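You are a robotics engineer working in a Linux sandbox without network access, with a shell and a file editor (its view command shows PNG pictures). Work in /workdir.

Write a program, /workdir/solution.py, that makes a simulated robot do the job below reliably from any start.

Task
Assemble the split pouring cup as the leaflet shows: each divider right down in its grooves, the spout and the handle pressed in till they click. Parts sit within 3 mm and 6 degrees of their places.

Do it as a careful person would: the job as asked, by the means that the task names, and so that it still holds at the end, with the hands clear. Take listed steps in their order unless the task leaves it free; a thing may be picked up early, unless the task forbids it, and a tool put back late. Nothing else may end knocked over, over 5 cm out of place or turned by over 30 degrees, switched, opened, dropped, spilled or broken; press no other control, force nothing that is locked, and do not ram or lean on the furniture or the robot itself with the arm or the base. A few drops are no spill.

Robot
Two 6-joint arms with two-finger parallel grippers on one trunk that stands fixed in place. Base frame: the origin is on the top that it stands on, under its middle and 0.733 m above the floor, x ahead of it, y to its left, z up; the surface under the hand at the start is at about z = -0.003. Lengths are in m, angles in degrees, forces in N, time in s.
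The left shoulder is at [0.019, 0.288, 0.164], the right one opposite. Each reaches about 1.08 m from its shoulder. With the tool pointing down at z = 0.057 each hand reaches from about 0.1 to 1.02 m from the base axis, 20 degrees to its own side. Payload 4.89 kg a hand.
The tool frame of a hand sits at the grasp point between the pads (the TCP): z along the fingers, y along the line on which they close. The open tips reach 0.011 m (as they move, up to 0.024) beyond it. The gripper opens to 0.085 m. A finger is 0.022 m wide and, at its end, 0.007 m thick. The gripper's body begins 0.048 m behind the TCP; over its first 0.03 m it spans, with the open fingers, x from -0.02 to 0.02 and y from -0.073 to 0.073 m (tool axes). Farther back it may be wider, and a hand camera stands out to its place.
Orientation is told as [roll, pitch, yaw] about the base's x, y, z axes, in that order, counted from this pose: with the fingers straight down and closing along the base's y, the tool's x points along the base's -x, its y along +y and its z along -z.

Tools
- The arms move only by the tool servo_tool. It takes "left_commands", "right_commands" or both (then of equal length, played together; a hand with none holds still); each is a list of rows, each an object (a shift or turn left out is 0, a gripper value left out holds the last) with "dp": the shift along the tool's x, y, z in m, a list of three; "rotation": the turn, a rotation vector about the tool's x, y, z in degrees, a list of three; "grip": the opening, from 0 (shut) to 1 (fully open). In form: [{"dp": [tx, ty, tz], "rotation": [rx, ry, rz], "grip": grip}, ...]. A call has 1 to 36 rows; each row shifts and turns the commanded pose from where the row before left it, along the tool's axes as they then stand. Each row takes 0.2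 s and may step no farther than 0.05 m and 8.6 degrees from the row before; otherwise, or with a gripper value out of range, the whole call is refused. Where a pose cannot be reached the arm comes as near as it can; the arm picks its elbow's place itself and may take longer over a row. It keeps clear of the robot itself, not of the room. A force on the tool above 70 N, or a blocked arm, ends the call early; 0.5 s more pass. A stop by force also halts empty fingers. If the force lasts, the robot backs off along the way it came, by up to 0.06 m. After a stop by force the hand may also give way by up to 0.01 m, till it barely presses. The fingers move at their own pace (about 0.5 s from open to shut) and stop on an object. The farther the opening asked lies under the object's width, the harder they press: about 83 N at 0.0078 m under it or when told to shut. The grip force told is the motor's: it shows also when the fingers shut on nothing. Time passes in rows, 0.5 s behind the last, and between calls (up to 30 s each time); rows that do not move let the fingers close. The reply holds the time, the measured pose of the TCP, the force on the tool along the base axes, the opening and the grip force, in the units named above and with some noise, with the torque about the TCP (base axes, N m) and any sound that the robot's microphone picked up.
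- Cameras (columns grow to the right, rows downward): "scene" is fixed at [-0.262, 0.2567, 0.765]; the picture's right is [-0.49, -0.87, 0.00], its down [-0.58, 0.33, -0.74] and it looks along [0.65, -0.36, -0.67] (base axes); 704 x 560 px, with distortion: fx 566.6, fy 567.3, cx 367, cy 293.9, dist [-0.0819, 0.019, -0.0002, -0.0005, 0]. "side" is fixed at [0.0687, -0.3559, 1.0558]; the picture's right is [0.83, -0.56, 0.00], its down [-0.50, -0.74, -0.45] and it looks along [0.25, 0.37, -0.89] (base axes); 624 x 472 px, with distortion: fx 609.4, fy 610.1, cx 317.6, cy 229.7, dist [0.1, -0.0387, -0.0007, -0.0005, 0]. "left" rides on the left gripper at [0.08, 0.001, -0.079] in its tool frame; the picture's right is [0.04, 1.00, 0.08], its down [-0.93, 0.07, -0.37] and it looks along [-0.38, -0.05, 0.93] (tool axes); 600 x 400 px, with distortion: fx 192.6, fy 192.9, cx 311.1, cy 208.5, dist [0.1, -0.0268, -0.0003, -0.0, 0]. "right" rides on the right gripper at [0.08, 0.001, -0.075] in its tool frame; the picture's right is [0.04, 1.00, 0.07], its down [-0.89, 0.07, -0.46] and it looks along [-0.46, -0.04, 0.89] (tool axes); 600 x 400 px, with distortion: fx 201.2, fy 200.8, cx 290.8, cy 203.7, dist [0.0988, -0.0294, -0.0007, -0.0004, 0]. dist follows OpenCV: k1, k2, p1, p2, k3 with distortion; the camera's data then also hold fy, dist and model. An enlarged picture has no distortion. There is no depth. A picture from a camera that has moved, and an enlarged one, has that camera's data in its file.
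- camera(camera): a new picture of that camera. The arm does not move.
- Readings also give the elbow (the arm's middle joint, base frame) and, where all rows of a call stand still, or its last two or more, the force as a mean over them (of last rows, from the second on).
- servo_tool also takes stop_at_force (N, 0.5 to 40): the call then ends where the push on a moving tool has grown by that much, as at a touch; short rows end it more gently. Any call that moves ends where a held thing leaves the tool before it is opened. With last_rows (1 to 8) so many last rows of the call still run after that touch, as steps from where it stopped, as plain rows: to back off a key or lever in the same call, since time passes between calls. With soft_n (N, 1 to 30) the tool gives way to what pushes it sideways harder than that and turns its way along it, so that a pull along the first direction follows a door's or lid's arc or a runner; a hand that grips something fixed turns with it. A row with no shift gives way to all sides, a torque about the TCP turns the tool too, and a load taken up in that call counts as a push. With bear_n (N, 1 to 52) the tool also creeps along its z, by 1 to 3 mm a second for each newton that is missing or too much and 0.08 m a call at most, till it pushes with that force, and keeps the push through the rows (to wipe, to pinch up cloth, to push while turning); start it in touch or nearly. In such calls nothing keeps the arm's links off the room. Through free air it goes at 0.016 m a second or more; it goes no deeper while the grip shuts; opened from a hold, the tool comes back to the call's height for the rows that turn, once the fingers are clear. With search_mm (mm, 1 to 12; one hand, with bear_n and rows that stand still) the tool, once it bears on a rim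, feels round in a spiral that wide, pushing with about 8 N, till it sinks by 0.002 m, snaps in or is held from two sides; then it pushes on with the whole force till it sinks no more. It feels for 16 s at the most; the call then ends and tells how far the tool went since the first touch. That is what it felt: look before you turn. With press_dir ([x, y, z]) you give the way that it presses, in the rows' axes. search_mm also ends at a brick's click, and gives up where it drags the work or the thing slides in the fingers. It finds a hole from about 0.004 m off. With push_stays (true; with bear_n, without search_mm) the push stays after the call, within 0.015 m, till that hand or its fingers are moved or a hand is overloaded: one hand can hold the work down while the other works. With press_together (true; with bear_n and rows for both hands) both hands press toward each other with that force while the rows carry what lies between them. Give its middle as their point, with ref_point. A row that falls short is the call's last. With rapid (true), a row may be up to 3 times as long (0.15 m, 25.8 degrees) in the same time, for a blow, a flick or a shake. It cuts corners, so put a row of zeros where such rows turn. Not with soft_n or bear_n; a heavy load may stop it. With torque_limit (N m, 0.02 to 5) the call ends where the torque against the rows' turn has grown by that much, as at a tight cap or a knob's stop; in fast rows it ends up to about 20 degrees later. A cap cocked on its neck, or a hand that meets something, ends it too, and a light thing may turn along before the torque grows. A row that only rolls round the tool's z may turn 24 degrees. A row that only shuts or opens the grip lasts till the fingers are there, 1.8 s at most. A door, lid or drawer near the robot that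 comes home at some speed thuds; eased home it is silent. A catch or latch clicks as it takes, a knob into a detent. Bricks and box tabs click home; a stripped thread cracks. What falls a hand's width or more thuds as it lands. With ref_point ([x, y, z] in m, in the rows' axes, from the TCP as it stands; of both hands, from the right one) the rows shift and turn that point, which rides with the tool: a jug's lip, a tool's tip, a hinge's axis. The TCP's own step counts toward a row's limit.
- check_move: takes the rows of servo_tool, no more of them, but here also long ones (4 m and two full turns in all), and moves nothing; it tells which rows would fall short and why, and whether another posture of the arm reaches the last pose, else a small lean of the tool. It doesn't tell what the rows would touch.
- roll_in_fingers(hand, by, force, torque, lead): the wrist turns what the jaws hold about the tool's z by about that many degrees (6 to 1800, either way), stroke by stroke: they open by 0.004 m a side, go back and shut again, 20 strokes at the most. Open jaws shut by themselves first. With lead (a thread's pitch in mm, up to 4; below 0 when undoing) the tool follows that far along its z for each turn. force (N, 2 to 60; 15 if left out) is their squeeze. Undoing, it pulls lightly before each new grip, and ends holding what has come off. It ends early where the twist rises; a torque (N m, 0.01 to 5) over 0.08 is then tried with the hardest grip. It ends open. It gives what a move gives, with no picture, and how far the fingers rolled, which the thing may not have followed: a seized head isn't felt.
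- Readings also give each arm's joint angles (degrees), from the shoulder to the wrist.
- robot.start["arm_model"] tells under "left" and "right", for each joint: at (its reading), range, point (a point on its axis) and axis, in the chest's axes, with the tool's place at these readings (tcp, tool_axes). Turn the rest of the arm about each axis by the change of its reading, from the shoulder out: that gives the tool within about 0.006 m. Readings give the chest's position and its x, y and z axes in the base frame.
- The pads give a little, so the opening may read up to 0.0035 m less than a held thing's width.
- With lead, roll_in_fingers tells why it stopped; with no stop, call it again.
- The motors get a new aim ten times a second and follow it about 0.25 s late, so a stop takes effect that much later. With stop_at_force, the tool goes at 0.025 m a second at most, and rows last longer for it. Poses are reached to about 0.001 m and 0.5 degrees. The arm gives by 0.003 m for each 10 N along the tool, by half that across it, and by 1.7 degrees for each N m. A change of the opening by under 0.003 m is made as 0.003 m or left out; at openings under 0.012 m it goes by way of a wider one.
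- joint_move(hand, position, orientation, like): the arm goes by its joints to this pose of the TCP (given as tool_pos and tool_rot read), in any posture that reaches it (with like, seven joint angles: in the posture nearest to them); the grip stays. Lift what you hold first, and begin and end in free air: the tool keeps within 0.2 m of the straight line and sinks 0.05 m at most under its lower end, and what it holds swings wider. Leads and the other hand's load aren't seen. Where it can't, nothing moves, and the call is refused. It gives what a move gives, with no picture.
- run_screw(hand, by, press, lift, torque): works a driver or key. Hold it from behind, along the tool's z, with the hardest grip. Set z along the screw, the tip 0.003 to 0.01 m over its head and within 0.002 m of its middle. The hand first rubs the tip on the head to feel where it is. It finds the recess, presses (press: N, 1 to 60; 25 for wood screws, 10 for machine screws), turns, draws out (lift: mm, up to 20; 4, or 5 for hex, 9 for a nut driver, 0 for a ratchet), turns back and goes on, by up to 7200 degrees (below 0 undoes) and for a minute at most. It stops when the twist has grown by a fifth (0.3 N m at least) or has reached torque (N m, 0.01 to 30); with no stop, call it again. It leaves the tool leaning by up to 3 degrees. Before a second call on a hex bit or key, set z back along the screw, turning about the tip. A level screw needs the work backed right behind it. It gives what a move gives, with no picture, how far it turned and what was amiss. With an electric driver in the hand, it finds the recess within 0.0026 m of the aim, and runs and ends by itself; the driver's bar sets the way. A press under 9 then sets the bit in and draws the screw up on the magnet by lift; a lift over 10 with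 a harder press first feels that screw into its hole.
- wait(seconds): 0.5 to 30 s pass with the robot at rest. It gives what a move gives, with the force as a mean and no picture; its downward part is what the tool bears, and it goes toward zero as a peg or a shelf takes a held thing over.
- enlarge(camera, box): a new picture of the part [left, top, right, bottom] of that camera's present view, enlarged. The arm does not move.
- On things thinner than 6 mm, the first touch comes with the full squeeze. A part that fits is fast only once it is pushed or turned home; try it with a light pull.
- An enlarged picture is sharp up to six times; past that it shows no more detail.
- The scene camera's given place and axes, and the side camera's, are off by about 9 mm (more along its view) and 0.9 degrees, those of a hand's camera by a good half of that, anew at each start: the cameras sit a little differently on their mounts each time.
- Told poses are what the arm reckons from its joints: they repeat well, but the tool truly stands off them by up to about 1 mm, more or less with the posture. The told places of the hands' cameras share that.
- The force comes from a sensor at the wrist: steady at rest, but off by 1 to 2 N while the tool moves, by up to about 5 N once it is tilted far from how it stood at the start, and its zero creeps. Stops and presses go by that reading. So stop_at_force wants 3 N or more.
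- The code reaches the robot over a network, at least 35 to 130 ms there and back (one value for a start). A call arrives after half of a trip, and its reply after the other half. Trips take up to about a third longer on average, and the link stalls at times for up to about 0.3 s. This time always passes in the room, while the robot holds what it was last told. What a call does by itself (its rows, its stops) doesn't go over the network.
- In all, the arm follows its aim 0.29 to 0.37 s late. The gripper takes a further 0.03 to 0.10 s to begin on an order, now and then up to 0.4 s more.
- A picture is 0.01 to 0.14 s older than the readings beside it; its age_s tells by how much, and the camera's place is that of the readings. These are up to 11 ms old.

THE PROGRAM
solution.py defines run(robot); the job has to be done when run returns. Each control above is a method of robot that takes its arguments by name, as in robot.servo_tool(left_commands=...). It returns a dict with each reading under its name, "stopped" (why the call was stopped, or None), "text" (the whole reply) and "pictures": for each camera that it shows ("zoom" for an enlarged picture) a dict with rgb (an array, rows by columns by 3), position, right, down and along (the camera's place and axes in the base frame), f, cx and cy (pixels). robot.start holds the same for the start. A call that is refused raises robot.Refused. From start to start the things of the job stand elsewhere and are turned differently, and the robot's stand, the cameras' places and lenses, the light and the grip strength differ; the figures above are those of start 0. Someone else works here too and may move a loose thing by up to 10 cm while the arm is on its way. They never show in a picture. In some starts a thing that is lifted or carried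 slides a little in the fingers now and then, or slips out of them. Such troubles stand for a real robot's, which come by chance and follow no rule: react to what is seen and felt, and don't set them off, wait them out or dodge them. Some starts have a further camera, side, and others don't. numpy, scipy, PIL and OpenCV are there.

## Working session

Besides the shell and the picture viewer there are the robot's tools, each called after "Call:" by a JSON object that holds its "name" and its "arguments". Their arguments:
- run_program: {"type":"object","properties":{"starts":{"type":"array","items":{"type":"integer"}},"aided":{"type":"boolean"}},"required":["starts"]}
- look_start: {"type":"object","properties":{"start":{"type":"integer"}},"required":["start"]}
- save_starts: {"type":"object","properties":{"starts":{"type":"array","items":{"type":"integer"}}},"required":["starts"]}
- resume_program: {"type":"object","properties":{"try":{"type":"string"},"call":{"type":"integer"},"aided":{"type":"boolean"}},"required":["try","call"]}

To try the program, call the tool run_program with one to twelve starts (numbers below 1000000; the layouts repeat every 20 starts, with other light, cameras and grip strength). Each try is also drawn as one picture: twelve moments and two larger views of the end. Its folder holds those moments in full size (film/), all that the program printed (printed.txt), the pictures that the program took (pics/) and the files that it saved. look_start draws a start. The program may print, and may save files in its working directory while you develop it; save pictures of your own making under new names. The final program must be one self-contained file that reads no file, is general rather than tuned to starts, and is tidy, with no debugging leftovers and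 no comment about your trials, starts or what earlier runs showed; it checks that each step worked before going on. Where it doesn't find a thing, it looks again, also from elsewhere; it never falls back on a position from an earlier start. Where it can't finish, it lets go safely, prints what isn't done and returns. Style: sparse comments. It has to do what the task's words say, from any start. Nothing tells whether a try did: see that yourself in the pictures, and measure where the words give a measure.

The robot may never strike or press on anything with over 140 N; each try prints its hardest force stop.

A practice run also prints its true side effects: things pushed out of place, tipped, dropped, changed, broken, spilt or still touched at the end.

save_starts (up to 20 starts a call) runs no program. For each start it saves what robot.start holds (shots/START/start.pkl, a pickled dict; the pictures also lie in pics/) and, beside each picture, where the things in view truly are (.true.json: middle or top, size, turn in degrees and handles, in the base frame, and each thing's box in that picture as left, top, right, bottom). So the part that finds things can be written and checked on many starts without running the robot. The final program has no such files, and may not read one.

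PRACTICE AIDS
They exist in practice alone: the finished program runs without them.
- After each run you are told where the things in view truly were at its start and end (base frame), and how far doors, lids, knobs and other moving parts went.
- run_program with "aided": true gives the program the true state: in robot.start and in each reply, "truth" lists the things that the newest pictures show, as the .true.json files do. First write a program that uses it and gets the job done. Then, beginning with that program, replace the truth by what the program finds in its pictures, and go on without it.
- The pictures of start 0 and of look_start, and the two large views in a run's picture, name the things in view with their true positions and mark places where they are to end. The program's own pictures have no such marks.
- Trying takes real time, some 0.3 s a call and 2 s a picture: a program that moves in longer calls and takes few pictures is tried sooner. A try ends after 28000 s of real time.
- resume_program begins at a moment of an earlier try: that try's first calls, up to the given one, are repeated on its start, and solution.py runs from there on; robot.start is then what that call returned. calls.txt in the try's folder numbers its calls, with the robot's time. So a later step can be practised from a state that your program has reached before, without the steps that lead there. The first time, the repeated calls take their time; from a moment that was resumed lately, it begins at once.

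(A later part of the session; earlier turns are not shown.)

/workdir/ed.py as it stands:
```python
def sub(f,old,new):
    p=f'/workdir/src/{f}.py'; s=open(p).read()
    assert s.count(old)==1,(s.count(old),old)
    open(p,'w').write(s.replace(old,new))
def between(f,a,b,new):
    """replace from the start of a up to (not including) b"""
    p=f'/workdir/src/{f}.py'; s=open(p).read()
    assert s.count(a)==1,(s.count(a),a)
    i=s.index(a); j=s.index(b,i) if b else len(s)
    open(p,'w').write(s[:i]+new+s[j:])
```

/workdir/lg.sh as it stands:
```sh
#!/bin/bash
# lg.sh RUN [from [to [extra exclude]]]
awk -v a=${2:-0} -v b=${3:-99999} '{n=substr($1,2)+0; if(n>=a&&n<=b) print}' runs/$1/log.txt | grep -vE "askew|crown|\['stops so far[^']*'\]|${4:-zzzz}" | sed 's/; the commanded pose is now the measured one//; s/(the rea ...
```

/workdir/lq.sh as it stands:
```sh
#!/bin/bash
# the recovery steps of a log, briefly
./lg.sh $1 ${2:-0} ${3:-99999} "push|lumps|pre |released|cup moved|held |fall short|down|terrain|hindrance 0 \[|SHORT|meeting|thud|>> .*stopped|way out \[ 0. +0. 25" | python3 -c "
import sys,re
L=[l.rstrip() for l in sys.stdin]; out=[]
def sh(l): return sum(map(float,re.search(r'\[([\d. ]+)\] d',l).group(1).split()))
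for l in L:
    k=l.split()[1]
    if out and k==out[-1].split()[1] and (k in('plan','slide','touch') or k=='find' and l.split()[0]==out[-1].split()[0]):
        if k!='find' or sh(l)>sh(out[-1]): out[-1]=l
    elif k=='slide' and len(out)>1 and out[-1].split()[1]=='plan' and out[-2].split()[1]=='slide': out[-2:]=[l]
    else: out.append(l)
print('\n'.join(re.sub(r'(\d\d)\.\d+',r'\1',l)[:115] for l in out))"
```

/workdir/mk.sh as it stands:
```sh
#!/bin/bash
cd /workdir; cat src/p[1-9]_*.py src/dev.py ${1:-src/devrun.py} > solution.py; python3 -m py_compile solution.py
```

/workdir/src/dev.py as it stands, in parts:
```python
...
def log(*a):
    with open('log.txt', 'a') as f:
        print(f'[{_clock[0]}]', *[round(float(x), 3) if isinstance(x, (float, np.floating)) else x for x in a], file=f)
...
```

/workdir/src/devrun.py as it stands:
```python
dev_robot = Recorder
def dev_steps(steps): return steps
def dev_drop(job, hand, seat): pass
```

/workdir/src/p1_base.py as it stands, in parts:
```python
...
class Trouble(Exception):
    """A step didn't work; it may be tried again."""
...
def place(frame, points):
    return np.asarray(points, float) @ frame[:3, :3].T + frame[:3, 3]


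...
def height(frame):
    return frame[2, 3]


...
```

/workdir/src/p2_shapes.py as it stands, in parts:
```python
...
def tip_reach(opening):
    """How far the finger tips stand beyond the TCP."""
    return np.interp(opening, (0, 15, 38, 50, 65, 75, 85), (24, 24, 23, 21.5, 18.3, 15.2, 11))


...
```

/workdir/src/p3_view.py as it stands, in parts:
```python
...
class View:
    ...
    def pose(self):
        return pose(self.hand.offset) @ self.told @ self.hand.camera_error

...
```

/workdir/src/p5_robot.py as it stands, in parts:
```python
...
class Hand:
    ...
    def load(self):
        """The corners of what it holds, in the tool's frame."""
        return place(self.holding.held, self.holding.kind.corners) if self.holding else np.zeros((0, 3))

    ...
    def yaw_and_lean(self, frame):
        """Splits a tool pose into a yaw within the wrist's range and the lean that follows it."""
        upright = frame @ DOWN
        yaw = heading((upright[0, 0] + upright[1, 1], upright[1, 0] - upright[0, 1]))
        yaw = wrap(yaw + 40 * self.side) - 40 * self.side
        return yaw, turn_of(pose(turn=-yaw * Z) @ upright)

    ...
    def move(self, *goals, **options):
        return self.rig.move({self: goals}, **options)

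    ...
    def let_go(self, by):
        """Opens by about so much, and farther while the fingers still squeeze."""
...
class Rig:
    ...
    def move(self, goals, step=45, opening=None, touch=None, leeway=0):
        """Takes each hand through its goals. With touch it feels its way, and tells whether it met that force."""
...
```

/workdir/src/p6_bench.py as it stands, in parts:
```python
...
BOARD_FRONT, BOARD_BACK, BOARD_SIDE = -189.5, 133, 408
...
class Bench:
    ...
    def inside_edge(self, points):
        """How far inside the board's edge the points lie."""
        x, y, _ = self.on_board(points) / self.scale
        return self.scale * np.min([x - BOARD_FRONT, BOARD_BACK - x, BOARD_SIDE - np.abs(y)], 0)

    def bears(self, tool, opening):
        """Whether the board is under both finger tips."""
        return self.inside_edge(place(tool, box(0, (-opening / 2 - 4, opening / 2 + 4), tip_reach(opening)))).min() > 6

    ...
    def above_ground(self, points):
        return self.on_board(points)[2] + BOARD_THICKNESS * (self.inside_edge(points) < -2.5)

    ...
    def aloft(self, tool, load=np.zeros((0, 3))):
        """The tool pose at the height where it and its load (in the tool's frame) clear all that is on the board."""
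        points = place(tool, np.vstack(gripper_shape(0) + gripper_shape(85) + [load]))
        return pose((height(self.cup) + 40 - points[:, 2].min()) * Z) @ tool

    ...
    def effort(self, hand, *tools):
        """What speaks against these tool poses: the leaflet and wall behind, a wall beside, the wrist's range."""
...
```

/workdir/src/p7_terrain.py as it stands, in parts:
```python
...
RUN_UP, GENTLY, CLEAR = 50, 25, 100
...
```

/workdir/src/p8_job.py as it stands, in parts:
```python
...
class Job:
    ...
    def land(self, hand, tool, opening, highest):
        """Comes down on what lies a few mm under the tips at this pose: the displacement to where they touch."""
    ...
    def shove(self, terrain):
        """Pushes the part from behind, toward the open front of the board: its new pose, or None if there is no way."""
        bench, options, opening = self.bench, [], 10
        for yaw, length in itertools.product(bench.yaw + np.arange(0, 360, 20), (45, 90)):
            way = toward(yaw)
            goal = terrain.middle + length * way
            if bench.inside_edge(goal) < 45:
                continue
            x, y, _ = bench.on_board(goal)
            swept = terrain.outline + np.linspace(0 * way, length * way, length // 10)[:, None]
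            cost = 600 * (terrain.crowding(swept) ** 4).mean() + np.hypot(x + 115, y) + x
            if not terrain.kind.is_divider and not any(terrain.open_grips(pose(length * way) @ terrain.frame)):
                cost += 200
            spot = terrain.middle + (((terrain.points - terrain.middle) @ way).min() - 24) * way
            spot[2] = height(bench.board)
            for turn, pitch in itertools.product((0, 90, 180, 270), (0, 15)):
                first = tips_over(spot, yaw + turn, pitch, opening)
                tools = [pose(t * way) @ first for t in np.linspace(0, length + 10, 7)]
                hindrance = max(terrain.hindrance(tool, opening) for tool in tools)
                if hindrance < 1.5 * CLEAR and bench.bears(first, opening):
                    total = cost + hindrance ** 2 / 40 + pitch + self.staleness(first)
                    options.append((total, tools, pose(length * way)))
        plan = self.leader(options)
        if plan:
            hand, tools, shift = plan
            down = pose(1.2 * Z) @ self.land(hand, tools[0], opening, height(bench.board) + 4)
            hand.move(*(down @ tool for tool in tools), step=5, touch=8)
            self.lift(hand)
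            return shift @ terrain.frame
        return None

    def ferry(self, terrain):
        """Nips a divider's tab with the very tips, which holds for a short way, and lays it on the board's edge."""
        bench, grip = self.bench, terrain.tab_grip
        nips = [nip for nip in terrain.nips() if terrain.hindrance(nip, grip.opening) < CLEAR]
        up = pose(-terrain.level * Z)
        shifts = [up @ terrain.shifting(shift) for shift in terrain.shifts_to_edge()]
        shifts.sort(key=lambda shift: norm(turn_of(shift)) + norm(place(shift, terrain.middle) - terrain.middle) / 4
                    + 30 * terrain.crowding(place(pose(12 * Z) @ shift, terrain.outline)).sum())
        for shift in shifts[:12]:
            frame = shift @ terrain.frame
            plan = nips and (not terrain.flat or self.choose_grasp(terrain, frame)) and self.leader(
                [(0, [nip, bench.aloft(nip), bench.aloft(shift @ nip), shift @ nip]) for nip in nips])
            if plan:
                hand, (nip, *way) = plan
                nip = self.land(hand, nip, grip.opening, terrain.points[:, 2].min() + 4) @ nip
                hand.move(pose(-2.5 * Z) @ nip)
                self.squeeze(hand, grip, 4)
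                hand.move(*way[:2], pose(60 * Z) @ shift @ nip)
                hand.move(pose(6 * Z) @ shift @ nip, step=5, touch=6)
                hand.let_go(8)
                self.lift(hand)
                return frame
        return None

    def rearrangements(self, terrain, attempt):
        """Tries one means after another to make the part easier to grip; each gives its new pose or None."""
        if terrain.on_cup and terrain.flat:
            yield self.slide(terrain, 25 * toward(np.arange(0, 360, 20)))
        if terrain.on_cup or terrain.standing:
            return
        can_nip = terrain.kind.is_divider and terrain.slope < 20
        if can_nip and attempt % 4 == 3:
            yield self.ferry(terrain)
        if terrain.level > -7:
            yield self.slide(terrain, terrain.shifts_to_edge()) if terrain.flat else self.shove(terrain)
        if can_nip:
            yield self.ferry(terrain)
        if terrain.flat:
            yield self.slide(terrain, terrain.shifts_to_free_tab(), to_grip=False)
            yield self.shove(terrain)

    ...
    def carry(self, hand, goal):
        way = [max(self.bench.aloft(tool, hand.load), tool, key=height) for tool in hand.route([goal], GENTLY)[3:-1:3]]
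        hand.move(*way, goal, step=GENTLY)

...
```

Call:
{"name": "run_program", "arguments": {"starts": [0,4,7,11,17,19]}}

```text
start 0: the program ran to its end; ended at 872 s after 861 calls; force stops 0; side effects: none; picture: runs/026_start0/film.png
truly, at the start (base frame, m): wide divider middle [0.382, -0.267, 0.06], turned -75.0 degrees; medium divider middle [0.285, 0.105, 0.06], turned -75.0 degrees; medium divider middle [0.399, -0.331, 0.06], turned -75.0 degrees; narrow divider middle [0.365, -0.204, 0.06], turned -75.0 degrees; narrow divider middle [0.268, 0.169, 0.06], turned -75.0 degrees; cup spout middle [0.274, -0.264, 0.048], turned -115.0 degrees; cup handle middle [0.16, 0.119, 0.052], turned -150.0 degrees; split cup leaflet middle [0.549, 0.01, 0.129], turned -75.0 degrees; split pouring cup middle [0.325, -0.048, 0.049], turned -165.0 degrees
truly, at the end (base frame, m): wide divider middle [0.143, -0.21, 0.007], turned 15.0 degrees; medium divider middle [0.285, 0.105, 0.06], turned -75.0 degrees; medium divider middle [0.399, -0.331, 0.06], turned -75.0 degrees; narrow divider middle [0.365, -0.204, 0.06], turned -75.0 degrees; narrow divider middle [0.268, 0.169, 0.06], turned -75.0 degrees; cup spout middle [0.274, -0.264, 0.048], turned -115.0 degrees; cup handle middle [0.16, 0.119, 0.052], turned -150.0 degrees
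wide divider: test drop at 0.80
wide divider: stopped in row 6 (left hand): the held thing left the tool; the commanded pose is now the measured one
Stopped: the wide divider can't be gripped where it lies. Not in place: wide divider, medium divider, medium divider, narrow divider, narrow divider, spout, handle.

start 4: the program ran to its end; ended at 770 s after 500 calls; force stops 0; side effects: none; picture: runs/026_start4/film.png
truly, at the start (base frame, m): wide divider middle [0.352, -0.307, 0.059], turned -98.0 degrees; medium divider middle [0.408, 0.071, 0.059], turned -98.0 degrees; medium divider middle [0.342, -0.371, 0.059], turned -98.0 degrees; narrow divider middle [0.361, -0.242, 0.059], turned -98.0 degrees; narrow divider middle [0.417, 0.135, 0.059], turned -98.0 degrees; cup spout middle [0.255, -0.262, 0.047], turned -138.0 degrees; cup handle middle [0.3, 0.132, 0.051], turned -173.0 degrees; split cup leaflet middle [0.618, -0.108, 0.129], turned -98.0 degrees; split pouring cup middle [0.385, -0.085, 0.048], turned 172.0 degrees; split cup work board middle [0.357, -0.081, 0.034], turned -98.0 degrees
truly, at the end (base frame, m): wide divider middle [0.386, -0.085, 0.059], turned 169.0 degrees; medium divider middle [0.37, -0.083, 0.059], turned -11.0 degrees; medium divider middle [0.4, -0.089, 0.059], turned -11.0 degrees; narrow divider middle [0.361, -0.242, 0.059], turned -98.0 degrees; narrow divider middle [0.355, -0.08, 0.059], turned -11.0 degrees; cup spout middle [0.255, -0.262, 0.047], turned -138.0 degrees; cup handle middle [0.3, 0.132, 0.051], turned -173.0 degrees
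wide divider: test drop at 0.95
medium divider: test drop at 0.83
narrow divider: test drop at 0.95
The cup is assembled.

start 7: the program ran to its end; ended at 1016 s after 636 calls; force stops 0; side effects: none; picture: runs/026_start7/film.png
truly, at the start (base frame, m): wide divider middle [0.397, -0.222, 0.057], turned -76.0 degrees; medium divider middle [0.306, 0.147, 0.057], turned -76.0 degrees; medium divider middle [0.413, -0.285, 0.057], turned -76.0 degrees; narrow divider middle [0.382, -0.159, 0.057], turned -76.0 degrees; narrow divider middle [0.291, 0.21, 0.057], turned -76.0 degrees; cup spout middle [0.291, -0.217, 0.045], turned -116.0 degrees; cup handle middle [0.184, 0.162, 0.049], turned -151.0 degrees; split cup leaflet middle [0.57, 0.056, 0.127], turned -77.0 degrees; split pouring cup middle [0.344, -0.005, 0.046], turned -166.0 degrees; split cup work board middle [0.317, -0.012, 0.032], turned -76.0 degrees
truly, at the end (base frame, m): wide divider middle [0.345, -0.006, 0.057], turned -166.0 degrees; medium divider middle [0.329, -0.01, 0.057], turned -166.0 degrees; medium divider middle [0.359, -0.002, 0.057], turned 14.0 degrees; narrow divider middle [0.382, -0.159, 0.057], turned -76.0 degrees; narrow divider middle [0.315, -0.013, 0.057], turned -166.0 degrees; cup spout middle [0.291, -0.217, 0.045], turned -116.0 degrees; cup handle middle [0.184, 0.162, 0.049], turned -151.0 degrees
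wide divider: test drop at 0.85
medium divider: test drop at 1.00
narrow divider: test drop at 0.87
The cup is assembled.

start 11: the program ran to its end; ended at 800 s after 497 calls; force stops 0; side effects: none; picture: runs/026_start11/film.png
truly, at the start (base frame, m): wide divider middle [0.373, -0.259, 0.059], turned -77.0 degrees; medium divider middle [0.287, 0.119, 0.059], turned -77.0 degrees; medium divider middle [0.387, -0.324, 0.059], turned -77.0 degrees; narrow divider middle [0.358, -0.195, 0.059], turned -77.0 degrees; narrow divider middle [0.272, 0.184, 0.059], turned -77.0 degrees; cup spout middle [0.255, -0.245, 0.047], turned 63.0 degrees; cup handle middle [0.162, 0.137, 0.051], turned -152.0 degrees; split cup leaflet middle [0.548, 0.014, 0.128], turned -77.0 degrees; split pouring cup middle [0.322, -0.037, 0.048], turned -167.0 degrees; split cup work board middle [0.295, -0.043, 0.034], turned -77.0 degrees
truly, at the end (base frame, m): wide divider middle [0.323, -0.037, 0.059], turned -168.0 degrees; medium divider middle [0.338, -0.033, 0.059], turned -168.0 degrees; medium divider middle [0.307, -0.04, 0.059], turned -168.0 degrees; narrow divider middle [0.293, -0.044, 0.059], turned -168.0 degrees; narrow divider middle [0.272, 0.184, 0.059], turned -77.0 degrees; cup spout middle [0.252, -0.252, 0.047], turned 55.0 degrees; cup handle middle [0.162, 0.137, 0.051], turned -152.0 degrees
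wide divider: test drop at 0.96
medium divider: test drop at 0.92
narrow divider: test drop at 0.87
The cup is assembled.

start 17: the program ran to its end; ended at 931 s after 578 calls; force stops 0; side effects: none; picture: runs/026_start17/film.png
truly, at the start (base frame, m): wide divider middle [0.355, -0.181, 0.064], turned -99.0 degrees; medium divider middle [0.416, 0.22, 0.064], turned -99.0 degrees; medium divider middle [0.345, -0.249, 0.064], turned -99.0 degrees; narrow divider middle [0.366, -0.113, 0.064], turned -99.0 degrees; narrow divider middle [0.426, 0.288, 0.064], turned -99.0 degrees; cup spout middle [0.253, -0.133, 0.051], turned -139.0 degrees; cup handle middle [0.301, 0.285, 0.055], turned -174.0 degrees; split cup leaflet middle [0.63, 0.004, 0.129], turned -99.0 degrees; split pouring cup middle [0.391, 0.055, 0.052], turned 171.0 degrees; split cup work board middle [0.362, 0.059, 0.037], turned -99.0 degrees
truly, at the end (base frame, m): wide divider middle [0.391, 0.054, 0.064], turned 173.0 degrees; medium divider middle [0.375, 0.055, 0.064], turned 173.0 degrees; medium divider middle [0.408, 0.053, 0.064], turned -7.0 degrees; narrow divider middle [0.365, -0.113, 0.064], turned -99.0 degrees; narrow divider middle [0.359, 0.058, 0.064], turned 173.0 degrees; cup spout middle [0.253, -0.133, 0.051], turned -139.0 degrees; cup handle middle [0.301, 0.285, 0.055], turned -174.0 degrees
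wide divider: test drop at 0.90
medium divider: test drop at 0.82
medium divider: the fingers met something on their way
medium divider: the fingers met something on their way
narrow divider: test drop at 0.83
The cup is assembled.

start 19: the program ran to its end; ended at 677 s after 448 calls; force stops 0; side effects: none; picture: runs/026_start19/film.png
truly, at the start (base frame, m): wide divider middle [0.281, -0.176, 0.063], turned -104.0 degrees; medium divider middle [0.376, 0.212, 0.063], turned -104.0 degrees; medium divider middle [0.264, -0.242, 0.063], turned -104.0 degrees; narrow divider middle [0.297, -0.11, 0.063], turned -104.0 degrees; narrow divider middle [0.393, 0.278, 0.063], turned -104.0 degrees; cup spout middle [0.184, -0.119, 0.05], turned -144.0 degrees; cup handle middle [0.27, 0.286, 0.054], turned -179.0 degrees; split cup leaflet middle [0.571, -0.02, 0.129], turned -104.0 degrees; split pouring cup middle [0.337, 0.052, 0.051], turned 166.0 degrees; split cup work board middle [0.308, 0.059, 0.037], turned -104.0 degrees
truly, at the end (base frame, m): wide divider middle [0.338, 0.053, 0.063], turned 164.0 degrees; medium divider middle [0.322, 0.058, 0.063], turned 164.0 degrees; medium divider middle [0.353, 0.049, 0.063], turned -16.0 degrees; narrow divider middle [0.307, 0.062, 0.063], turned -16.0 degrees; narrow divider middle [0.393, 0.278, 0.063], turned -104.0 degrees; cup spout middle [0.184, -0.119, 0.05], turned -144.0 degrees; cup handle middle [0.27, 0.286, 0.054], turned -179.0 degrees
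wide divider: test drop at 0.88
medium divider: test drop at 0.96
medium divider: stopped in row 6 (left hand): the held thing left the tool; the commanded pose is now the measured one
narrow divider: test drop at 0.93
The cup is assembled.
```

```bash
cd /workdir && ./lq.sh 026_start0 50 420 | grep -v seated | cut -c1-105 | head -60; python3 - <<'E'
import pickle,collections
R=[]
with open('/workdir/runs/026_start0/record.pkl','rb') as f:
    while True:
        try: R.append(pickle.load(f))
        except EOFError: break
import re
c=collections.Counter(re.sub(r'[\d.]+','N',r[2]['text'])[:260] for r in R if r[0]=='check_move')
for k,v in c.most_common(4): print(v,k)
E
```

```text
[53] gripped right 2.3 2.375 [ 0.4 -0.4 0.5] 76
[57] TROUBLE test drop at 0.80
[94] find wide right [0.07 0.14] d [ -46 -116 28] r [-13. -16 -27]
[96] find wide right [0.82 0.93 0.97] d [ -58 -104. 2.1] r [ 70 -65 -66]
[96] slide 13 [-110 -44 -4.38] 000000000000
[98] plan 291 left False 29 hindrance 0.0 [ 0. -12. 84] [ 0. -1. 0.] (-165, ([ 0.16, -0.39, 0. ]))
[99] touch 97 left 0.0 (-4.3832694694150405, ([0., 0., 0.])) [ -49 -103 33] [-167 -118 33]
[104] touched True -6.883 26
[105] bearing [-3.5 1.8 17] [0.13 0.13 0.03]
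[107] wiped [ 3.8 1.9 17] [ 2.91 -1.44 -0.3 ] [0.08 0.09 0.01]
[125] find wide right [0.29 0. ] d [-165. -92. 13] r [31 50 62]
[127] find wide right [0.99 0.79 1. ] d [-173 -120 1.5] r [ 69 -69 -70]
[129] plan 293 left False 29 hindrance 0.0 [ 0. -12. 84] [ 0. -1. 0.] (-166, ([-0.48, -0.15, 0. ]))
[138] gripped left 29 29 [0.5 0. 0.6] 64
[161] find wide right [0.05 0.1 ] d [-207 -96 14] r [52 64 71]
[163] find wide right [1. 0.83 1. ] d [-217 -110 -4.3] r [ 79 -74 -60]
[188] touch inf right 18 (14, ([0., 0., 0.])) [-255 -113 16 ] [-215 178 30]
[193] find wide left [0. 0.] d [ 57. 26. -26] r [ 72 -67 72]
[195] find wide left [0. 0.4 0.04] d [ 63 -13 84] r [122 -77 53]
[201] find wide right [0.33 0.53] d [ -12 -202 -4.9] r [ 25 -19 -4.3]
[203] find wide right [0.3 0.31 0.69] d [ -8. -224 0.6] r [ -0.6 -179 -1.9]
[218] find wide right [0.03 0.05] d [-170 -126. -22] r [-39 29 72]
[220] find wide right [1. 0.68 1. ] d [-217 -110 -4. ] r [ 79 -74 -60]
[245] touch inf right 18 (14, ([ 0., 0., -0.])) [-256 -113 16] [-215 178 30]
[250] find wide left [0. 0.] d [ 198 171 -108] r [ 0.2 -0.9 28]
[252] find wide left [0. 0. 0.] d [258 162 -73] r [ -6.2 -58 73]
[267] find wide right [0.3 0.15] d [-205 -106 -1.1] r [-6.4 44 94. ]
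[269] find wide right [1. 0.85 1. ] d [-217 -110 -4.3] r [ 79 -74 -60]
[294] touch inf right 18 (14, ([0., 0., 0.])) [-256 -113 16] [-215 178 30]
[299] find wide left [0. 0.] d [ 191 128 -115] r [-2.3 26 33. ]
[301] find wide left [0. 0.05 0. ] d [ 205 121 -104] r [-11 46 61]
[307] find wide right [0.45 0.42] d [ -5.2 -211 -10. ] r [ -0.6 19. -178]
[309] find wide right [0.43 0.27 0.55] d [ -4.4 -231 0.8] r [172. -0. 0.1]
[324] find wide right [0.47 0. ] d [-221 -117 3.5] r [101 87 74]
[326] find wide right [1. 0.92 1. ] d [-217 -110 -4.5] r [-75 -80 66]
[375] touch inf right 18 (14, ([0., 0., 0.])) [-256 -113 16] [-215 178 30]
[380] find wide left [0. 0.] d [201 72 -57] r [-0.4 -5.5 22]
[382] find wide left [0. 0.28 0. ] d [ -35 -471 -1539. ] r [122 109 -22]
[388] find wide right [0.89 1. ] d [ -15. -226 -16] r [ 122 -10 -122]
[390] find wide right [0.28 0.29 0.72] d [ -3.7 -224 0.4] r [-179 0.1 -0.1]
[405] find wide right [0.01 0.23] d [-191 -81 43] r [ 24 -12 6.1]
[407] find wide right [0.95 0.91 1. ] d [-217 -110 -4.1] r [ 78 -74 -60]
[420] touch 65 left 18 (14, ([0., 0., 0.])) [-256 -113 16] [-215 29 30]
285 left hand would fall short: row N, N, N, N (row N: the arm would meet the other arm; short by N m and N degrees; another posture of the arm reaches the last pose)
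45 left hand would fall short: row N, N, N, N (row N: the arm would meet the other arm; short by N m and N degrees; no clear posture reaches the last pose from here; it does with the tool turned by [-N, -N, N] degrees about the base axes)
41 every row is in reach
30 left hand would fall short: row N, N, N, N (row N: the arm would meet the other arm; short by N m and N degrees; no clear posture reaches the last pose from here; it does with the tool turned by [-N, N, N] degrees about the base axes)
```

View /workdir/runs/026_start0/film.png

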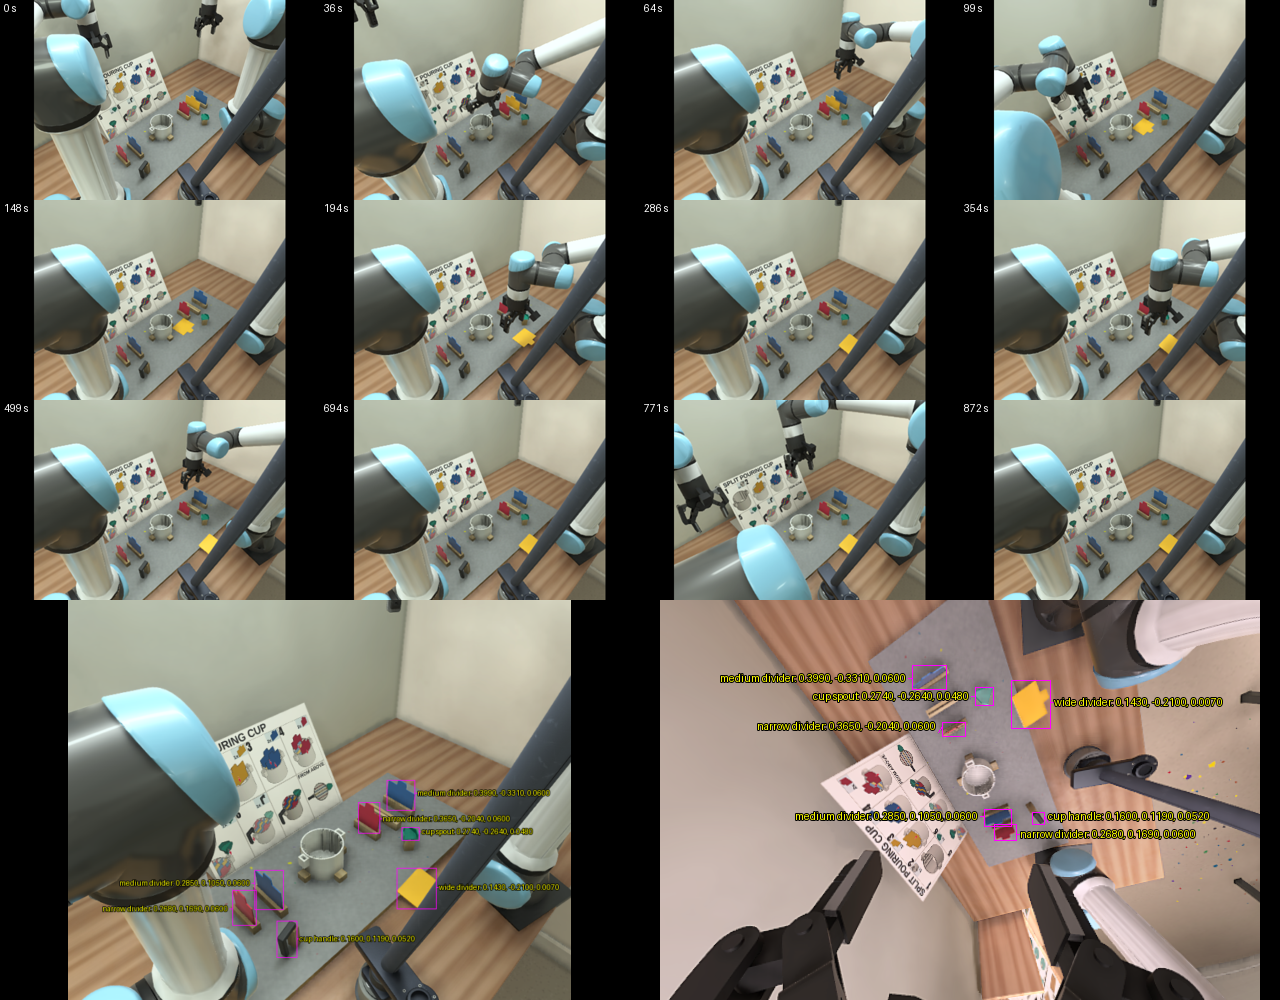

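```bash
cd /workdir && python3 - <<'E'
import re,glob,numpy as np,collections
out=collections.defaultdict(list)
for f in sorted(glob.glob('runs/0[12]*_*/log.txt')):
    if f<'runs/015': continue
    L=[re.sub(r'\s+',' ',l) for l in open(f)]; plan=None
    for i,l in enumerate(L):
        w=l.split()
        if w[1]=='plan': plan=l
        if w[1] in('touched','meet'): plan=None
        if w[1]=='gripped' and plan and ' False ' in plan:
            width=float(w[4]); nxt=[x for x in L[i+1:i+12] if 'TROUBLE' in x or '] meet ' in x]
            res='ok' if nxt and '] meet ' in nxt[0] else re.sub(r'.*TROUBLE ','',nxt[0])[:17] if nxt else '?'
            at=np.array(re.findall(r'\[([-\d. ]+)\]',plan)[1].split(),float)
            key='tab' if 27<width<33 else 'edges' if width>60 else 'faces' if width<3 else 'other'
            out[key].append(res if key!='tab' else f"{f[5:-8]}@{w[0]} {at.round()} F{w[-1]} {res}")
            plan=None
for k,v in out.items():
    print(k, '\n   '.join(['']+v) if k=='tab' else dict(collections.Counter(v)))
E
./lq.sh 026_start11 50 500 | grep -vE "seated|find" | cut -c1-105 | head -40
```

```text
edges {'ok': 31, '?': 1, 'the medium divide': 2}
faces {'the grip missed ': 1, 'ok': 6, 'stopped in row 9 ': 1}
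other {'ok': 15}
tab 
   019_start4@[93] [ 0. -4. 82.] F17.8 ok
   020_start9@[126] [  0. -12.  85.] F83.3 ok
   020_start9@[272] [ 0. 12. 85.] F83.1 ok
   024_start10@[92] [ 0. -4. 85.] F0.9 the grip missed 
   024_start10@[124] [ 0. -4. 85.] F0.4 the grip missed 
   024_start14@[91] [ 0. -4. 83.] F33.0 ok
   024_start14@[201] [ 0. -4. 83.] F32.6 ok
   024_start14@[423] [  0. -12.  83.] F29.3 ok
   024_start16@[96] [ 0. -7. 83.] F35.0 ok
   024_start16@[611] [  0. -12.  83.] F35.4 ok
   026_start0@[138] [  0. -12.  84.] F64.4 stopped in row 6 
   026_start11@[431] [  0. -12.  85.] F29.9 ok
   026_start17@[518] [  0. -12.  89.] F25.4 ok
   026_start19@[103] [ 0.  4. 86.] F28.3 ok
[51] gripped right 2.4 2.391 [0.4 0.6 0.7] 44
[55] TROUBLE test drop at 0.96
[94] plan 288 right False 71 hindrance 55 [ 37 -16. 35] [ 0. -1. 0.] (38, ([-0.15, 0.66, 0. ]))
[102] gripped right 71 71 [-0.4 0.5 1.4] 32
[111] meet wide left [0.96 0.9 0.91] d [ 0. -0.4 0.2] r [-0.1 0.3 -0.6]
[115] gripped left 2.4 2.391 [ 0.2 -1.7 0.8] 44
[165] gripped right 2.4 2.391 [-0.2 0.6 0.3] 45
[169] TROUBLE test drop at 0.92
[208] plan 284 left False 71 hindrance 4.935 [-32 -15 35] [ 0.34 -0.94 0. ] (59, ([ 0.08, 23, 0. ]))
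[216] gripped left 71 71 [-1.4 -0.8 1.8] 31
[225] meet medium right [0.91 0.84 0.99] d [-0.3 0.1 -0.6] r [-0.6 0.2 0.3]
[231] gripped right 2.4 2.391 [4.8 0.5 2.5] 44
[285] gripped left 2.4 2.391 [0.3 1.5 1.3] 45
[349] gripped right 2.4 2.391 [0.1 1.1 0.7] 44
[353] TROUBLE test drop at 0.87
[392] slide 9.834 [-86 2.59 24] 0000000000
[392] plan 255 right False 29 hindrance 0.0 [ 0. -12. 84] [ 0. -1. 0.] (12, ([-0.92, 0.08, 0. ]))
[393] touch 130 right 30 (54, ([ 0., 0., -0.])) [-85 -55 32] [-168 -29 32]
[400] touched True -6.407 26
[401] bearing [-2.7 -0.9 17] [-0.05 -0.03 0.02]
[402] wiped [ 3.4 -1.1 18] [ 1.68 -0.2 -0.4 ] [-0.02 -0.06 0.09]
[422] plan 253 right False 29 hindrance 0.0 [ 0. -12. 84] [ 0. -1. 0.] (13, ([-0.26, 0.24, 0. ]))
[431] gripped right 29 29 [-0.5 0.1 0.4] 29
[440] meet narrow left [0.8 0.91 1. ] d [-0.2 0.3 1.4] r [ 0.3 -0. -0.3]
[447] gripped left 2.4 2.391 [-1. -0.6 -0.5] 45
```

```bash
cd /workdir && python3 - <<'E'
import re,glob
for f in sorted(glob.glob('runs/0[12]*_*/log.txt')):
    if f<'runs/015': continue
    L=[re.sub(r'\s+',' ',l) for l in open(f)]
    for i,l in enumerate(L[:-4]):
        if '] touched' in l and '] gripped' in L[i+1]:
            print(f[5:-8],L[i+1][:62],'|',L[i+2][:75])
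E
./lq.sh 024_start0 157 232 | grep -v seated | cut -c1-110; cat src/devexp.py | head -40
```

```text
019_start9 [151] gripped left 29.7 29.636 [-0.7 0.9 9.5] 36.3  | [152] >> 256.6 ['stopped in row 23 (left hand): the held thing left the too
020_start15 [228] gripped right 30.4 30.118 [-1.8 -2. 10. ] 17.5  | [231] released 38.7 0.0 [-0.3 -0.3 0. ] 
020_start7 [436] gripped right 29.3 28.837 [ 2. -1.1 10.8] 31.7  | [438] >> 675.1 ['stopped in row 4 (right hand): the force on the tool passe
024_start0 [122] gripped right 25.6 29.177 [ 0.2 0.3 13.1] 1.2  | [122] TROUBLE the grip missed 
024_start0 [155] gripped right 29.2 29.177 [0.3 1.4 9.4] 24.4  | [156] >> 248.0 ['stopped in row 4 (right hand): the held thing left the too
024_start0 [190] gripped right 29.2 29.177 [-0.3 1.2 10.1] 23.8  | [193] released 37.6 0.1 [ 0.2 0. -0.4] 
024_start0 [386] gripped right 22.9 29.177 [-2.3 -0.9 14.4] 1.5  | [386] TROUBLE the grip missed 
024_start0 [420] gripped right 29.2 29.177 [0. 2.1 9.2] 23.4  | [421] >> 681.6 ['stopped in row 3 (right hand): the held thing left the too
024_start0 [453] gripped right 29.6 29.177 [-2.3 0.6 9.8] 24.0  | [456] released 37.6 0.0 [ 0.2 0.3 -0.2] 
026_start7 [544] gripped left 29.3 28.816 [ 2.9 1.5 11.5] 32.4  | [547] released 37.2 0.1 [-0.2 -0.2 0.7] 
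[177] find wide right [0.52 0.23] d [ 56 -115 3.7] r [97. 14 69]
[179] find wide right [1. 0.97 1. ] d [ 70 -112 1.8] r [ 36 106 107. ]
[179] slide 399 [-259 17 36 ] 0000000001111111000000000000000000
[179] plan 248 right False 71 hindrance 0.0 [ 41 -10 35] [ 0.34 -0.94 0. ] (14, ([ 0.08, 21. , -0. ]))
[180] touch 49 right 68 (104, ([0., 0., 0.])) [ 94 -80 30] [-175 -78 30 ]
[188] touched True -7.398 41
[190] gripped right 29 29 [-0.3 1.2 10] 23
[209] find wide right [0. 0.] d [-184 -119 -2.5] r [-31 121 102]
[211] find wide right [1. 1. 1.] d [-175 -120 1.3] r [ 1.3 126. 127]
[211] plan 247 right False 71 hindrance 0.0 [ 41 -10 35] [ 0.34 -0.94 0. ] (13, ([ 0.78, 20, -0. ]))
[220] gripped right 71 71 [-0.1 0.6 4.8] 65
[229] meet wide left [0.82 0.97 0.98] d [ 0.3 0.1 -0.7] r [ 0.3 0.2 -2.1]
def run(robot):
    job = Job(Recorder(robot)); b = job.bench; b.survey_cup()
    kind, seat = leaflet_steps(b.scale)[0]
    for _ in range(4):
        try:
            hand, grip = job.pick_up(kind, seat)
            load = place(hand.holding.held, kind.corners)
            t = b.aloft(tool_pose(place(b.board, (-125, -30, 0)), b.yaw), load); hand.move(t, step=25)
            drop = place(t, load)[:, 2].min() - b.board[2, 3]
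            hand.move(pose(-(drop - 3) * Z) @ t @ pose(turn=10 * X), step=20); hand.holding = None; hand.grip(40); job.lift(hand)
            break
        except Trouble as e:
            log('TROUBLE', e); job.recover(e); break
    job.clear_hands(); b.overview = []
    found = b.find(kind)
    def again(found):
        m = place(found.frame, kind.middle); views = b.close_ups(m, m[2])
        fr, sh = locate_part(views, kind, [found.frame] + [found.frame @ kind.nudge(np.array([0, 0, 0, 0, a, 0])) for a in (-30, 30)])
        dev_fit('again', views, kind, fr, sh, found.frame)
        if sh.mean() < 0.6: b.overview = []; return b.find(kind)
        return Find(fr, -np.inf, views)
    hand = found.views[0].hand
    w = b.scale * 29.6
    for pre, sq in ((0.5, 2.5), (2, 2.5), (0.5, 4), (2, 4), (4, 4), (2, 30)):
        try:
            fr = found.frame; p = place(fr, (0, 0, b.scale * CUP_DEPTH + 13)); p[2] = b.board[2, 3]
            t = min((tool_pose(p, heading(fr[:3, 2]) + a) for a in (0, 180)), key=lambda t: b.effort(hand, t))
            b.rest(job.rig.other(hand))
            hand.move(pose(140 * Z) @ t, pose(60 * Z) @ t, opening=w + 8); hand.settle(pose(30 * Z) @ t)
            hand.move(pose(17 * Z) @ t, step=1.2, touch=4); g = height(hand.pose) - height(t)
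            hand.move(pose((g - pre) * Z) @ t); f0 = hand.force
            hand.grip(w - sq); log('PINCH', pre, sq, w, g, f0, hand.opening, hand.reading('grasp_force'), hand.force)
            for up in (2, 8, 30):
                hand.move(pose((g + up) * Z) @ t, step=3); log('  up', up, hand.opening, hand.reading('grasp_force'), hand.force)
            for i in range(2):
                hand.move(pose((g + 60) * Z) @ t, pose((g + 30) * Z) @ t, step=25); job.rig.readings = job.rig.robot.wait(seconds=10); log('  shake', hand.opening, hand.reading('grasp_force'))
            v = hand.look(place(pose(30 * Z) @ fr, kind.corners), 30); f2, sh = locate_part([v], kind, [pose(30 * Z) @ fr]); dev_fit('inhand', [v], kind, f2, sh, pose(30 * Z) @ fr)
            hand.move(pose((g + 1) * Z) @ t, step=3)
        except Trouble as e: log('TROUBLE', e)
        hand.grip(w + 8); hand.move(pose(140 * Z) @ t); found = again(found)
```

```bash
cd /workdir && python3 - <<'E'
from ed import *
sub('p8_job',"if bench.inside_edge(goal) < 45:","if bench.inside_edge(goal) < np.clip(bench.inside_edge(terrain.middle) + 35, 12, 45):")
sub('p8_job',"(45, 90)):","(45, 62, 90)):")
sub('p8_job',"""            spot[2] = height(bench.board)
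            for turn, pitch in itertools.product((0, 90, 180, 270), (0, 15)):""","""            spot[2] -= bench.above_ground(spot)
            for turn, pitch in itertools.product((0, 90, 180, 270), (0, 15, 30)):""")
sub('p8_job',"if hindrance < 1.5 * CLEAR and bench.bears(first, opening):","if hindrance < 1.5 * CLEAR and abs(bench.inside_edge(spot)) > 15:")
sub('p8_job',"""            down = pose(1.2 * Z) @ self.land(hand, tools[0], opening, height(bench.board) + 4)
""","""            highest = place(tools[0], tip_reach(opening) * Z)[2] - 4
            down = pose(1.2 * Z) @ self.land(hand, tools[0], opening, highest)
""")
sub('p8_job',"        if terrain.level > -7:\n","        if self.bench.inside_edge(terrain.points).max() > 3:\n")
sub('p8_job',"""                hand.move(*way[:2], pose(60 * Z) @ shift @ nip)
""","""                hand.move(way[0], step=8)
                hand.move(way[1], pose(60 * Z) @ shift @ nip, step=15)
""")
E
cat > src/devedge.py <<'E'
dev_robot = Recorder
_rng = np.random.default_rng(); _seen = []
def dev_steps(steps): return steps[:3]
def dev_drop(job, hand, seat):
    if any(seat is s for s in _seen): return
    _seen.append(seat); b = job.bench; kind, held = hand.holding
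    y = hand.side * _rng.uniform(0, 100); x = b.scale * BOARD_FRONT + _rng.uniform(10, 22)
    opts = [b.board @ pose((x, y, 1.0)) @ pose(turn=-7 * Y) @ pose(turn=t * Z) @ inv(held) for t in (90, -90)]
    tool = min(opts, key=lambda t: abs(hand.yaw_and_lean(t)[0] + 40 * hand.side))
    while not b.effort(hand, tool) < 500: tool = pose(-15 * hand.side * b.board[:3, 1]) @ tool
    job.carry(hand, b.aloft(tool, hand.load)); hand.move(tool, step=5, touch=3)
    hand.let_go(6); hand.move(pose(40 * Z) @ hand.pose, step=5)
    raise Trouble(f"test drop at {x:.0f} {y:.0f}")
E
./mk.sh src/devedge.py
```

```text
(no output)
```

Call:
{"name": "run_program", "arguments": {"starts": [0,5,8,11]}}

```text
start 0: the program ran to its end; ended at 721 s after 843 calls; force stops 0; side effects: none; picture: runs/027_start0/film.png
truly, at the start (base frame, m): wide divider middle [0.382, -0.267, 0.06], turned -75.0 degrees; medium divider middle [0.285, 0.105, 0.06], turned -75.0 degrees; medium divider middle [0.399, -0.331, 0.06], turned -75.0 degrees; narrow divider middle [0.365, -0.204, 0.06], turned -75.0 degrees; narrow divider middle [0.268, 0.169, 0.06], turned -75.0 degrees; cup spout middle [0.274, -0.264, 0.048], turned -115.0 degrees; cup handle middle [0.16, 0.119, 0.052], turned -150.0 degrees; split cup leaflet middle [0.549, 0.01, 0.129], turned -75.0 degrees; split pouring cup middle [0.325, -0.048, 0.049], turned -165.0 degrees
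truly, at the end (base frame, m): wide divider middle [0.131, -0.173, 0.007], turned -165.0 degrees; medium divider middle [0.285, 0.105, 0.06], turned -75.0 degrees; medium divider middle [0.399, -0.331, 0.06], turned -75.0 degrees; narrow divider middle [0.365, -0.204, 0.06], turned -75.0 degrees; narrow divider middle [0.268, 0.169, 0.06], turned -75.0 degrees; cup spout middle [0.274, -0.264, 0.048], turned -115.0 degrees; cup handle middle [0.16, 0.119, 0.052], turned -150.0 degrees
wide divider: test drop at -176 -71
Stopped: the wide divider can't be gripped where it lies. Not in place: wide divider, medium divider, medium divider, narrow divider, narrow divider, spout, handle.

start 5: the program ran to its end; ended at 1340 s after 1612 calls; force stops 0; side effects: none; picture: runs/027_start5/film.png
truly, at the start (base frame, m): wide divider middle [0.278, -0.19, 0.055], turned -104.0 degrees; medium divider middle [0.373, 0.191, 0.055], turned -104.0 degrees; medium divider middle [0.262, -0.255, 0.055], turned -104.0 degrees; narrow divider middle [0.294, -0.124, 0.055], turned -104.0 degrees; narrow divider middle [0.389, 0.256, 0.055], turned -104.0 degrees; cup spout middle [0.184, -0.134, 0.043], turned -144.0 degrees; cup handle middle [0.268, 0.264, 0.047], turned -179.0 degrees; split cup leaflet middle [0.558, -0.021, 0.123], turned -104.0 degrees; split pouring cup middle [0.334, 0.034, 0.044], turned 166.0 degrees; split cup work board middle [0.306, 0.041, 0.03], turned -104.0 degrees
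truly, at the end (base frame, m): wide divider middle [0.334, 0.035, 0.055], turned -13.0 degrees; medium divider middle [0.096, 0.02, 0.0], turned 166.0 degrees; medium divider middle [0.319, 0.037, 0.055], turned 167.0 degrees; narrow divider middle [0.295, -0.122, 0.055], turned -104.0 degrees; narrow divider middle [0.389, 0.256, 0.055], turned -104.0 degrees; cup spout middle [0.184, -0.134, 0.043], turned -144.0 degrees; cup handle middle [0.268, 0.264, 0.047], turned -179.0 degrees
wide divider: stopped in row 6 (left hand): the held thing left the tool; the commanded pose is now the measured one
medium divider: test drop at -169 25
medium divider: test drop at -177 -70
Stopped: the medium divider can't be gripped where it lies. Not in place: medium divider, narrow divider, narrow divider, spout, handle.

start 8: the program ran to its end; ended at 783 s after 499 calls; force stops 0; side effects: none; picture: runs/027_start8/film.png
truly, at the start (base frame, m): wide divider middle [0.385, -0.22, 0.057], turned -92.0 degrees; medium divider middle [0.398, 0.168, 0.057], turned -92.0 degrees; medium divider middle [0.382, -0.286, 0.057], turned -92.0 degrees; narrow divider middle [0.387, -0.153, 0.057], turned -92.0 degrees; narrow divider middle [0.4, 0.234, 0.057], turned -92.0 degrees; cup spout middle [0.28, -0.17, 0.045], turned 45.0 degrees; cup handle middle [0.281, 0.217, 0.049], turned -167.0 degrees; split cup leaflet middle [0.623, 0.001, 0.125], turned -92.0 degrees; split pouring cup middle [0.392, 0.009, 0.046], turned 178.0 degrees; split cup work board middle [0.364, 0.01, 0.032], turned -92.0 degrees
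truly, at the end (base frame, m): wide divider middle [0.392, 0.009, 0.057], turned 179.0 degrees; medium divider middle [0.376, 0.009, 0.057], turned 179.0 degrees; medium divider middle [0.408, 0.009, 0.057], turned -1.0 degrees; narrow divider middle [0.387, -0.153, 0.057], turned -92.0 degrees; narrow divider middle [0.4, 0.234, 0.057], turned -92.0 degrees; cup spout middle [0.28, -0.17, 0.045], turned 45.0 degrees; cup handle middle [0.281, 0.217, 0.049], turned -167.0 degrees
wide divider: test drop at -172 -53
medium divider: test drop at -170 -47
medium divider: test drop at -169 99
The cup is assembled.

start 11: the program ran to its end; ended at 850 s after 991 calls; force stops 0; side effects: none; picture: runs/027_start11/film.png
truly, at the start (base frame, m): wide divider middle [0.373, -0.259, 0.059], turned -77.0 degrees; medium divider middle [0.287, 0.119, 0.059], turned -77.0 degrees; medium divider middle [0.387, -0.324, 0.059], turned -77.0 degrees; narrow divider middle [0.358, -0.195, 0.059], turned -77.0 degrees; narrow divider middle [0.272, 0.184, 0.059], turned -77.0 degrees; cup spout middle [0.255, -0.245, 0.047], turned 63.0 degrees; cup handle middle [0.162, 0.137, 0.051], turned -152.0 degrees; split cup leaflet middle [0.548, 0.014, 0.128], turned -77.0 degrees; split pouring cup middle [0.322, -0.037, 0.048], turned -167.0 degrees; split cup work board middle [0.295, -0.043, 0.034], turned -77.0 degrees
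truly, at the end (base frame, m): wide divider middle [0.323, -0.037, 0.059], turned -168.0 degrees; medium divider middle [0.308, -0.041, 0.059], turned -168.0 degrees; medium divider middle [0.036, -0.145, -0.003], turned 13.0 degrees; narrow divider middle [0.358, -0.195, 0.059], turned -77.0 degrees; narrow divider middle [0.272, 0.184, 0.059], turned -77.0 degrees; cup spout middle [0.255, -0.245, 0.047], turned 63.0 degrees; cup handle middle [0.162, 0.137, 0.051], turned -152.0 degrees
wide divider: test drop at -172 -56
medium divider: test drop at -171 -6
Stopped: the medium divider can't be gripped where it lies. Not in place: medium divider, narrow divider, narrow divider, spout, handle.
```

```bash
cd /workdir && f() { ./lq.sh $1 $2 $3 | grep -vE "seated|\[0\.[0-4]?[0-9]? " | cut -c1-112 | head -$4; echo; }; f 027_start0 50 200 6; f 027_start8 50 500 22; f 027_start11 50 420 16; n=$(grep "test drop at -177" runs/027_start5/log.txt | sed -E 's/^\[([0-9]+)\].*/\1/'); f 027_start5 $n $((n+170)) 8; cat > cm.py <<'E'
import pickle,collections,re,sys
for run in sys.argv[1:]:
    R=[]
    with open(f'/workdir/runs/{run}/record.pkl','rb') as f:
        while True:
            try: R.append(pickle.load(f))
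            except EOFError: break
    c=collections.Counter((r[2]['text'].split()[0],(re.findall(r'\(row \d+: ([^;]*)',r[2]['text'])+[''])[0]) for r in R if r[0]=='check_move')
    print(run,c.most_common(5))
E
python3 cm.py 027_start0 027_start5 027_start11
```

```text
[51] gripped right 2.3 2.369 [ 0.2 0.1 -0.1] 76
[57] TROUBLE test drop at -176 -71
[96] find wide right [1. 1. 1.] d [-219 -71 -4.6] r [ 78 -75 -62]
[127] touch inf right 16 (14, ([0., 0., 0.])) [-257 -72 16] [-214 177 30 ]
[159] find wide right [1. 1. 1.] d [-219 -71 -4.3] r [-76. -78 65]
[190] touch inf right 16 (14, ([ 0., 0., -0.])) [-258 -72 16] [-214 207 30 ]

[58] TROUBLE test drop at -172 -53
[97] find wide right [1. 0.86 1. ] d [-220 -52 -4.9] r [ 77 -77 -63]
[97] touch -73 right 37 (37, ([0., 0., 0.])) [-277 -100 17. ] [-222 -54 17. ]
[105] touched True -7.303 10
[124] find wide left [0.83 0.98 1. ] d [-190 -15. 1.7] r [ 76 -57 -58. ]
[124] plan 275 right False 29 hindrance 0.0 [ 0. -12. 84] [ 0. -1. 0.] (13, ([ 0.74, -0.34, 0. ]))
[134] gripped right 29 29 [ 0.4 -0.1 0.5] 73
[143] meet wide left [0.96 0.98 1. ] d [-0.3 -0.4 -0.8] r [-0.2 -0.1 0.7]
[150] gripped left 2.4 2.391 [-1.1 0.6 0.8] 71
[197] find medium right [1. 1.] d [ 1.1 -294 49. ] r [ 0. 2.6 -180. ]
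[212] TROUBLE test drop at -170 -47
[249] find medium left [0.92 1. ] d [ -0.3 159 48] r [ -0.1 -2.3 179]
[304] find medium right [0.98 0.99 1. ] d [-215 -47 -3.7] r [ 78 -78. -63]
[304] touch -73 right 37 (37, ([0., 0., 0.])) [-270 -94 17. ] [-215 -47 17. ]
[310] touched True -7.203 10
[329] find medium left [1. 1. 1.] d [-187 -5.8 1.6] r [ 77 -54 -54]
[329] plan 277 right False 29 hindrance 0.0 [ 0. -12. 84] [ 0. -1. 0.] (17, ([0.19, 0.4 , 0. ]))
[337] gripped right 29 29 [ 0.6 -0.3 0.4] 73
[346] meet medium left [0.64 0.84 0.91] d [-1.4 -0. -0.1] r [ 0.8 -0.4 0.1]
[352] gripped left 2.4 2.391 [ 0.6 -0.7 2.3] 71
[360] TROUBLE test drop at -169 99
[399] find medium left [1. 0.99 1. ] d [-215 102 -3.7] r [ 77 -78 -63]

[57] TROUBLE test drop at -172 -56
[96] find wide right [1. 0.98 1. ] d [-218 -56. -4.9] r [-77 -77 63]
[96] touch -55 right 52 (52, ([-0., 15., 0.])) [-271 -100 16] [-215 -53 16]
[104] touched True -4.3 10
[123] find wide right [0.93 1. 1. ] d [-178 -24 1.5] r [ 71. -66 -66]
[123] plan 254 right False 29 hindrance 0.0 [ 0. -12. 84] [ 0. -1. 0.] (16, ([0.14, 0.25, 0. ]))
[131] gripped right 29 29 [ 0.1 -0.2 0.5] 30
[140] meet wide left [1. 0.89 0.98] d [-0.5 0.4 0.4] r [ 1.1 -0.4 0.3]
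[147] gripped left 2.4 2.393 [-1.2 -0.7 -0.2] 44
[192] find medium right [0.99 1. ] d [ 0. -294 48] r [ 1.4 -0.2 -0. ]
[201] gripped right 2.4 2.393 [ 0.2 0.7 -0.1] 44
[207] TROUBLE test drop at -171 -6
[244] find medium left [0.98 0.99] d [ -0.2 159 48] r [ 1.2 -0.1 -0. ]
[252] gripped left 2.4 2.393 [-1. 0.5 1. ] 44
[302] find medium right [1. 0.99 1. ] d [-213 -7.2 -3.9] r [-78 -78 63]
[302] touch -81 right 32 (32, ([0., 0., 0.])) [-278 -30 17. ] [-226 -12 17. ]

[369] TROUBLE test drop at -177 -70
[415] find medium left [0.67 0.98 0.96] d [-227 -71. -5.5] r [-77. -77. 64]
[466] touch inf left -13 (-13, ([ 0., 0., -0.])) [-267 -71 15] [-219 120 30]
[511] find medium left [0.66 0.99 0.96] d [-227 -71. -5.3] r [ 76 -76 -63]
[539] touch 54 right -13 (-13, ([ 0., 0., -0.])) [-267 -71 15] [-219 30 30]

027_start0 [(('left', 'the arm would meet the other arm'), 432), (('every', ''), 33)]
027_start5 [(('right', "the arm would meet the robot's body"), 395), (('left', "the arm would meet the robot's body"), 348), (('every', ''), 92)]
027_start11 [(('left', 'the arm would meet the other arm'), 360), (('every', ''), 213), (('left', "the arm would meet the robot's body"), 28), (('right', "the arm would meet the robot's body"), 14)]
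```

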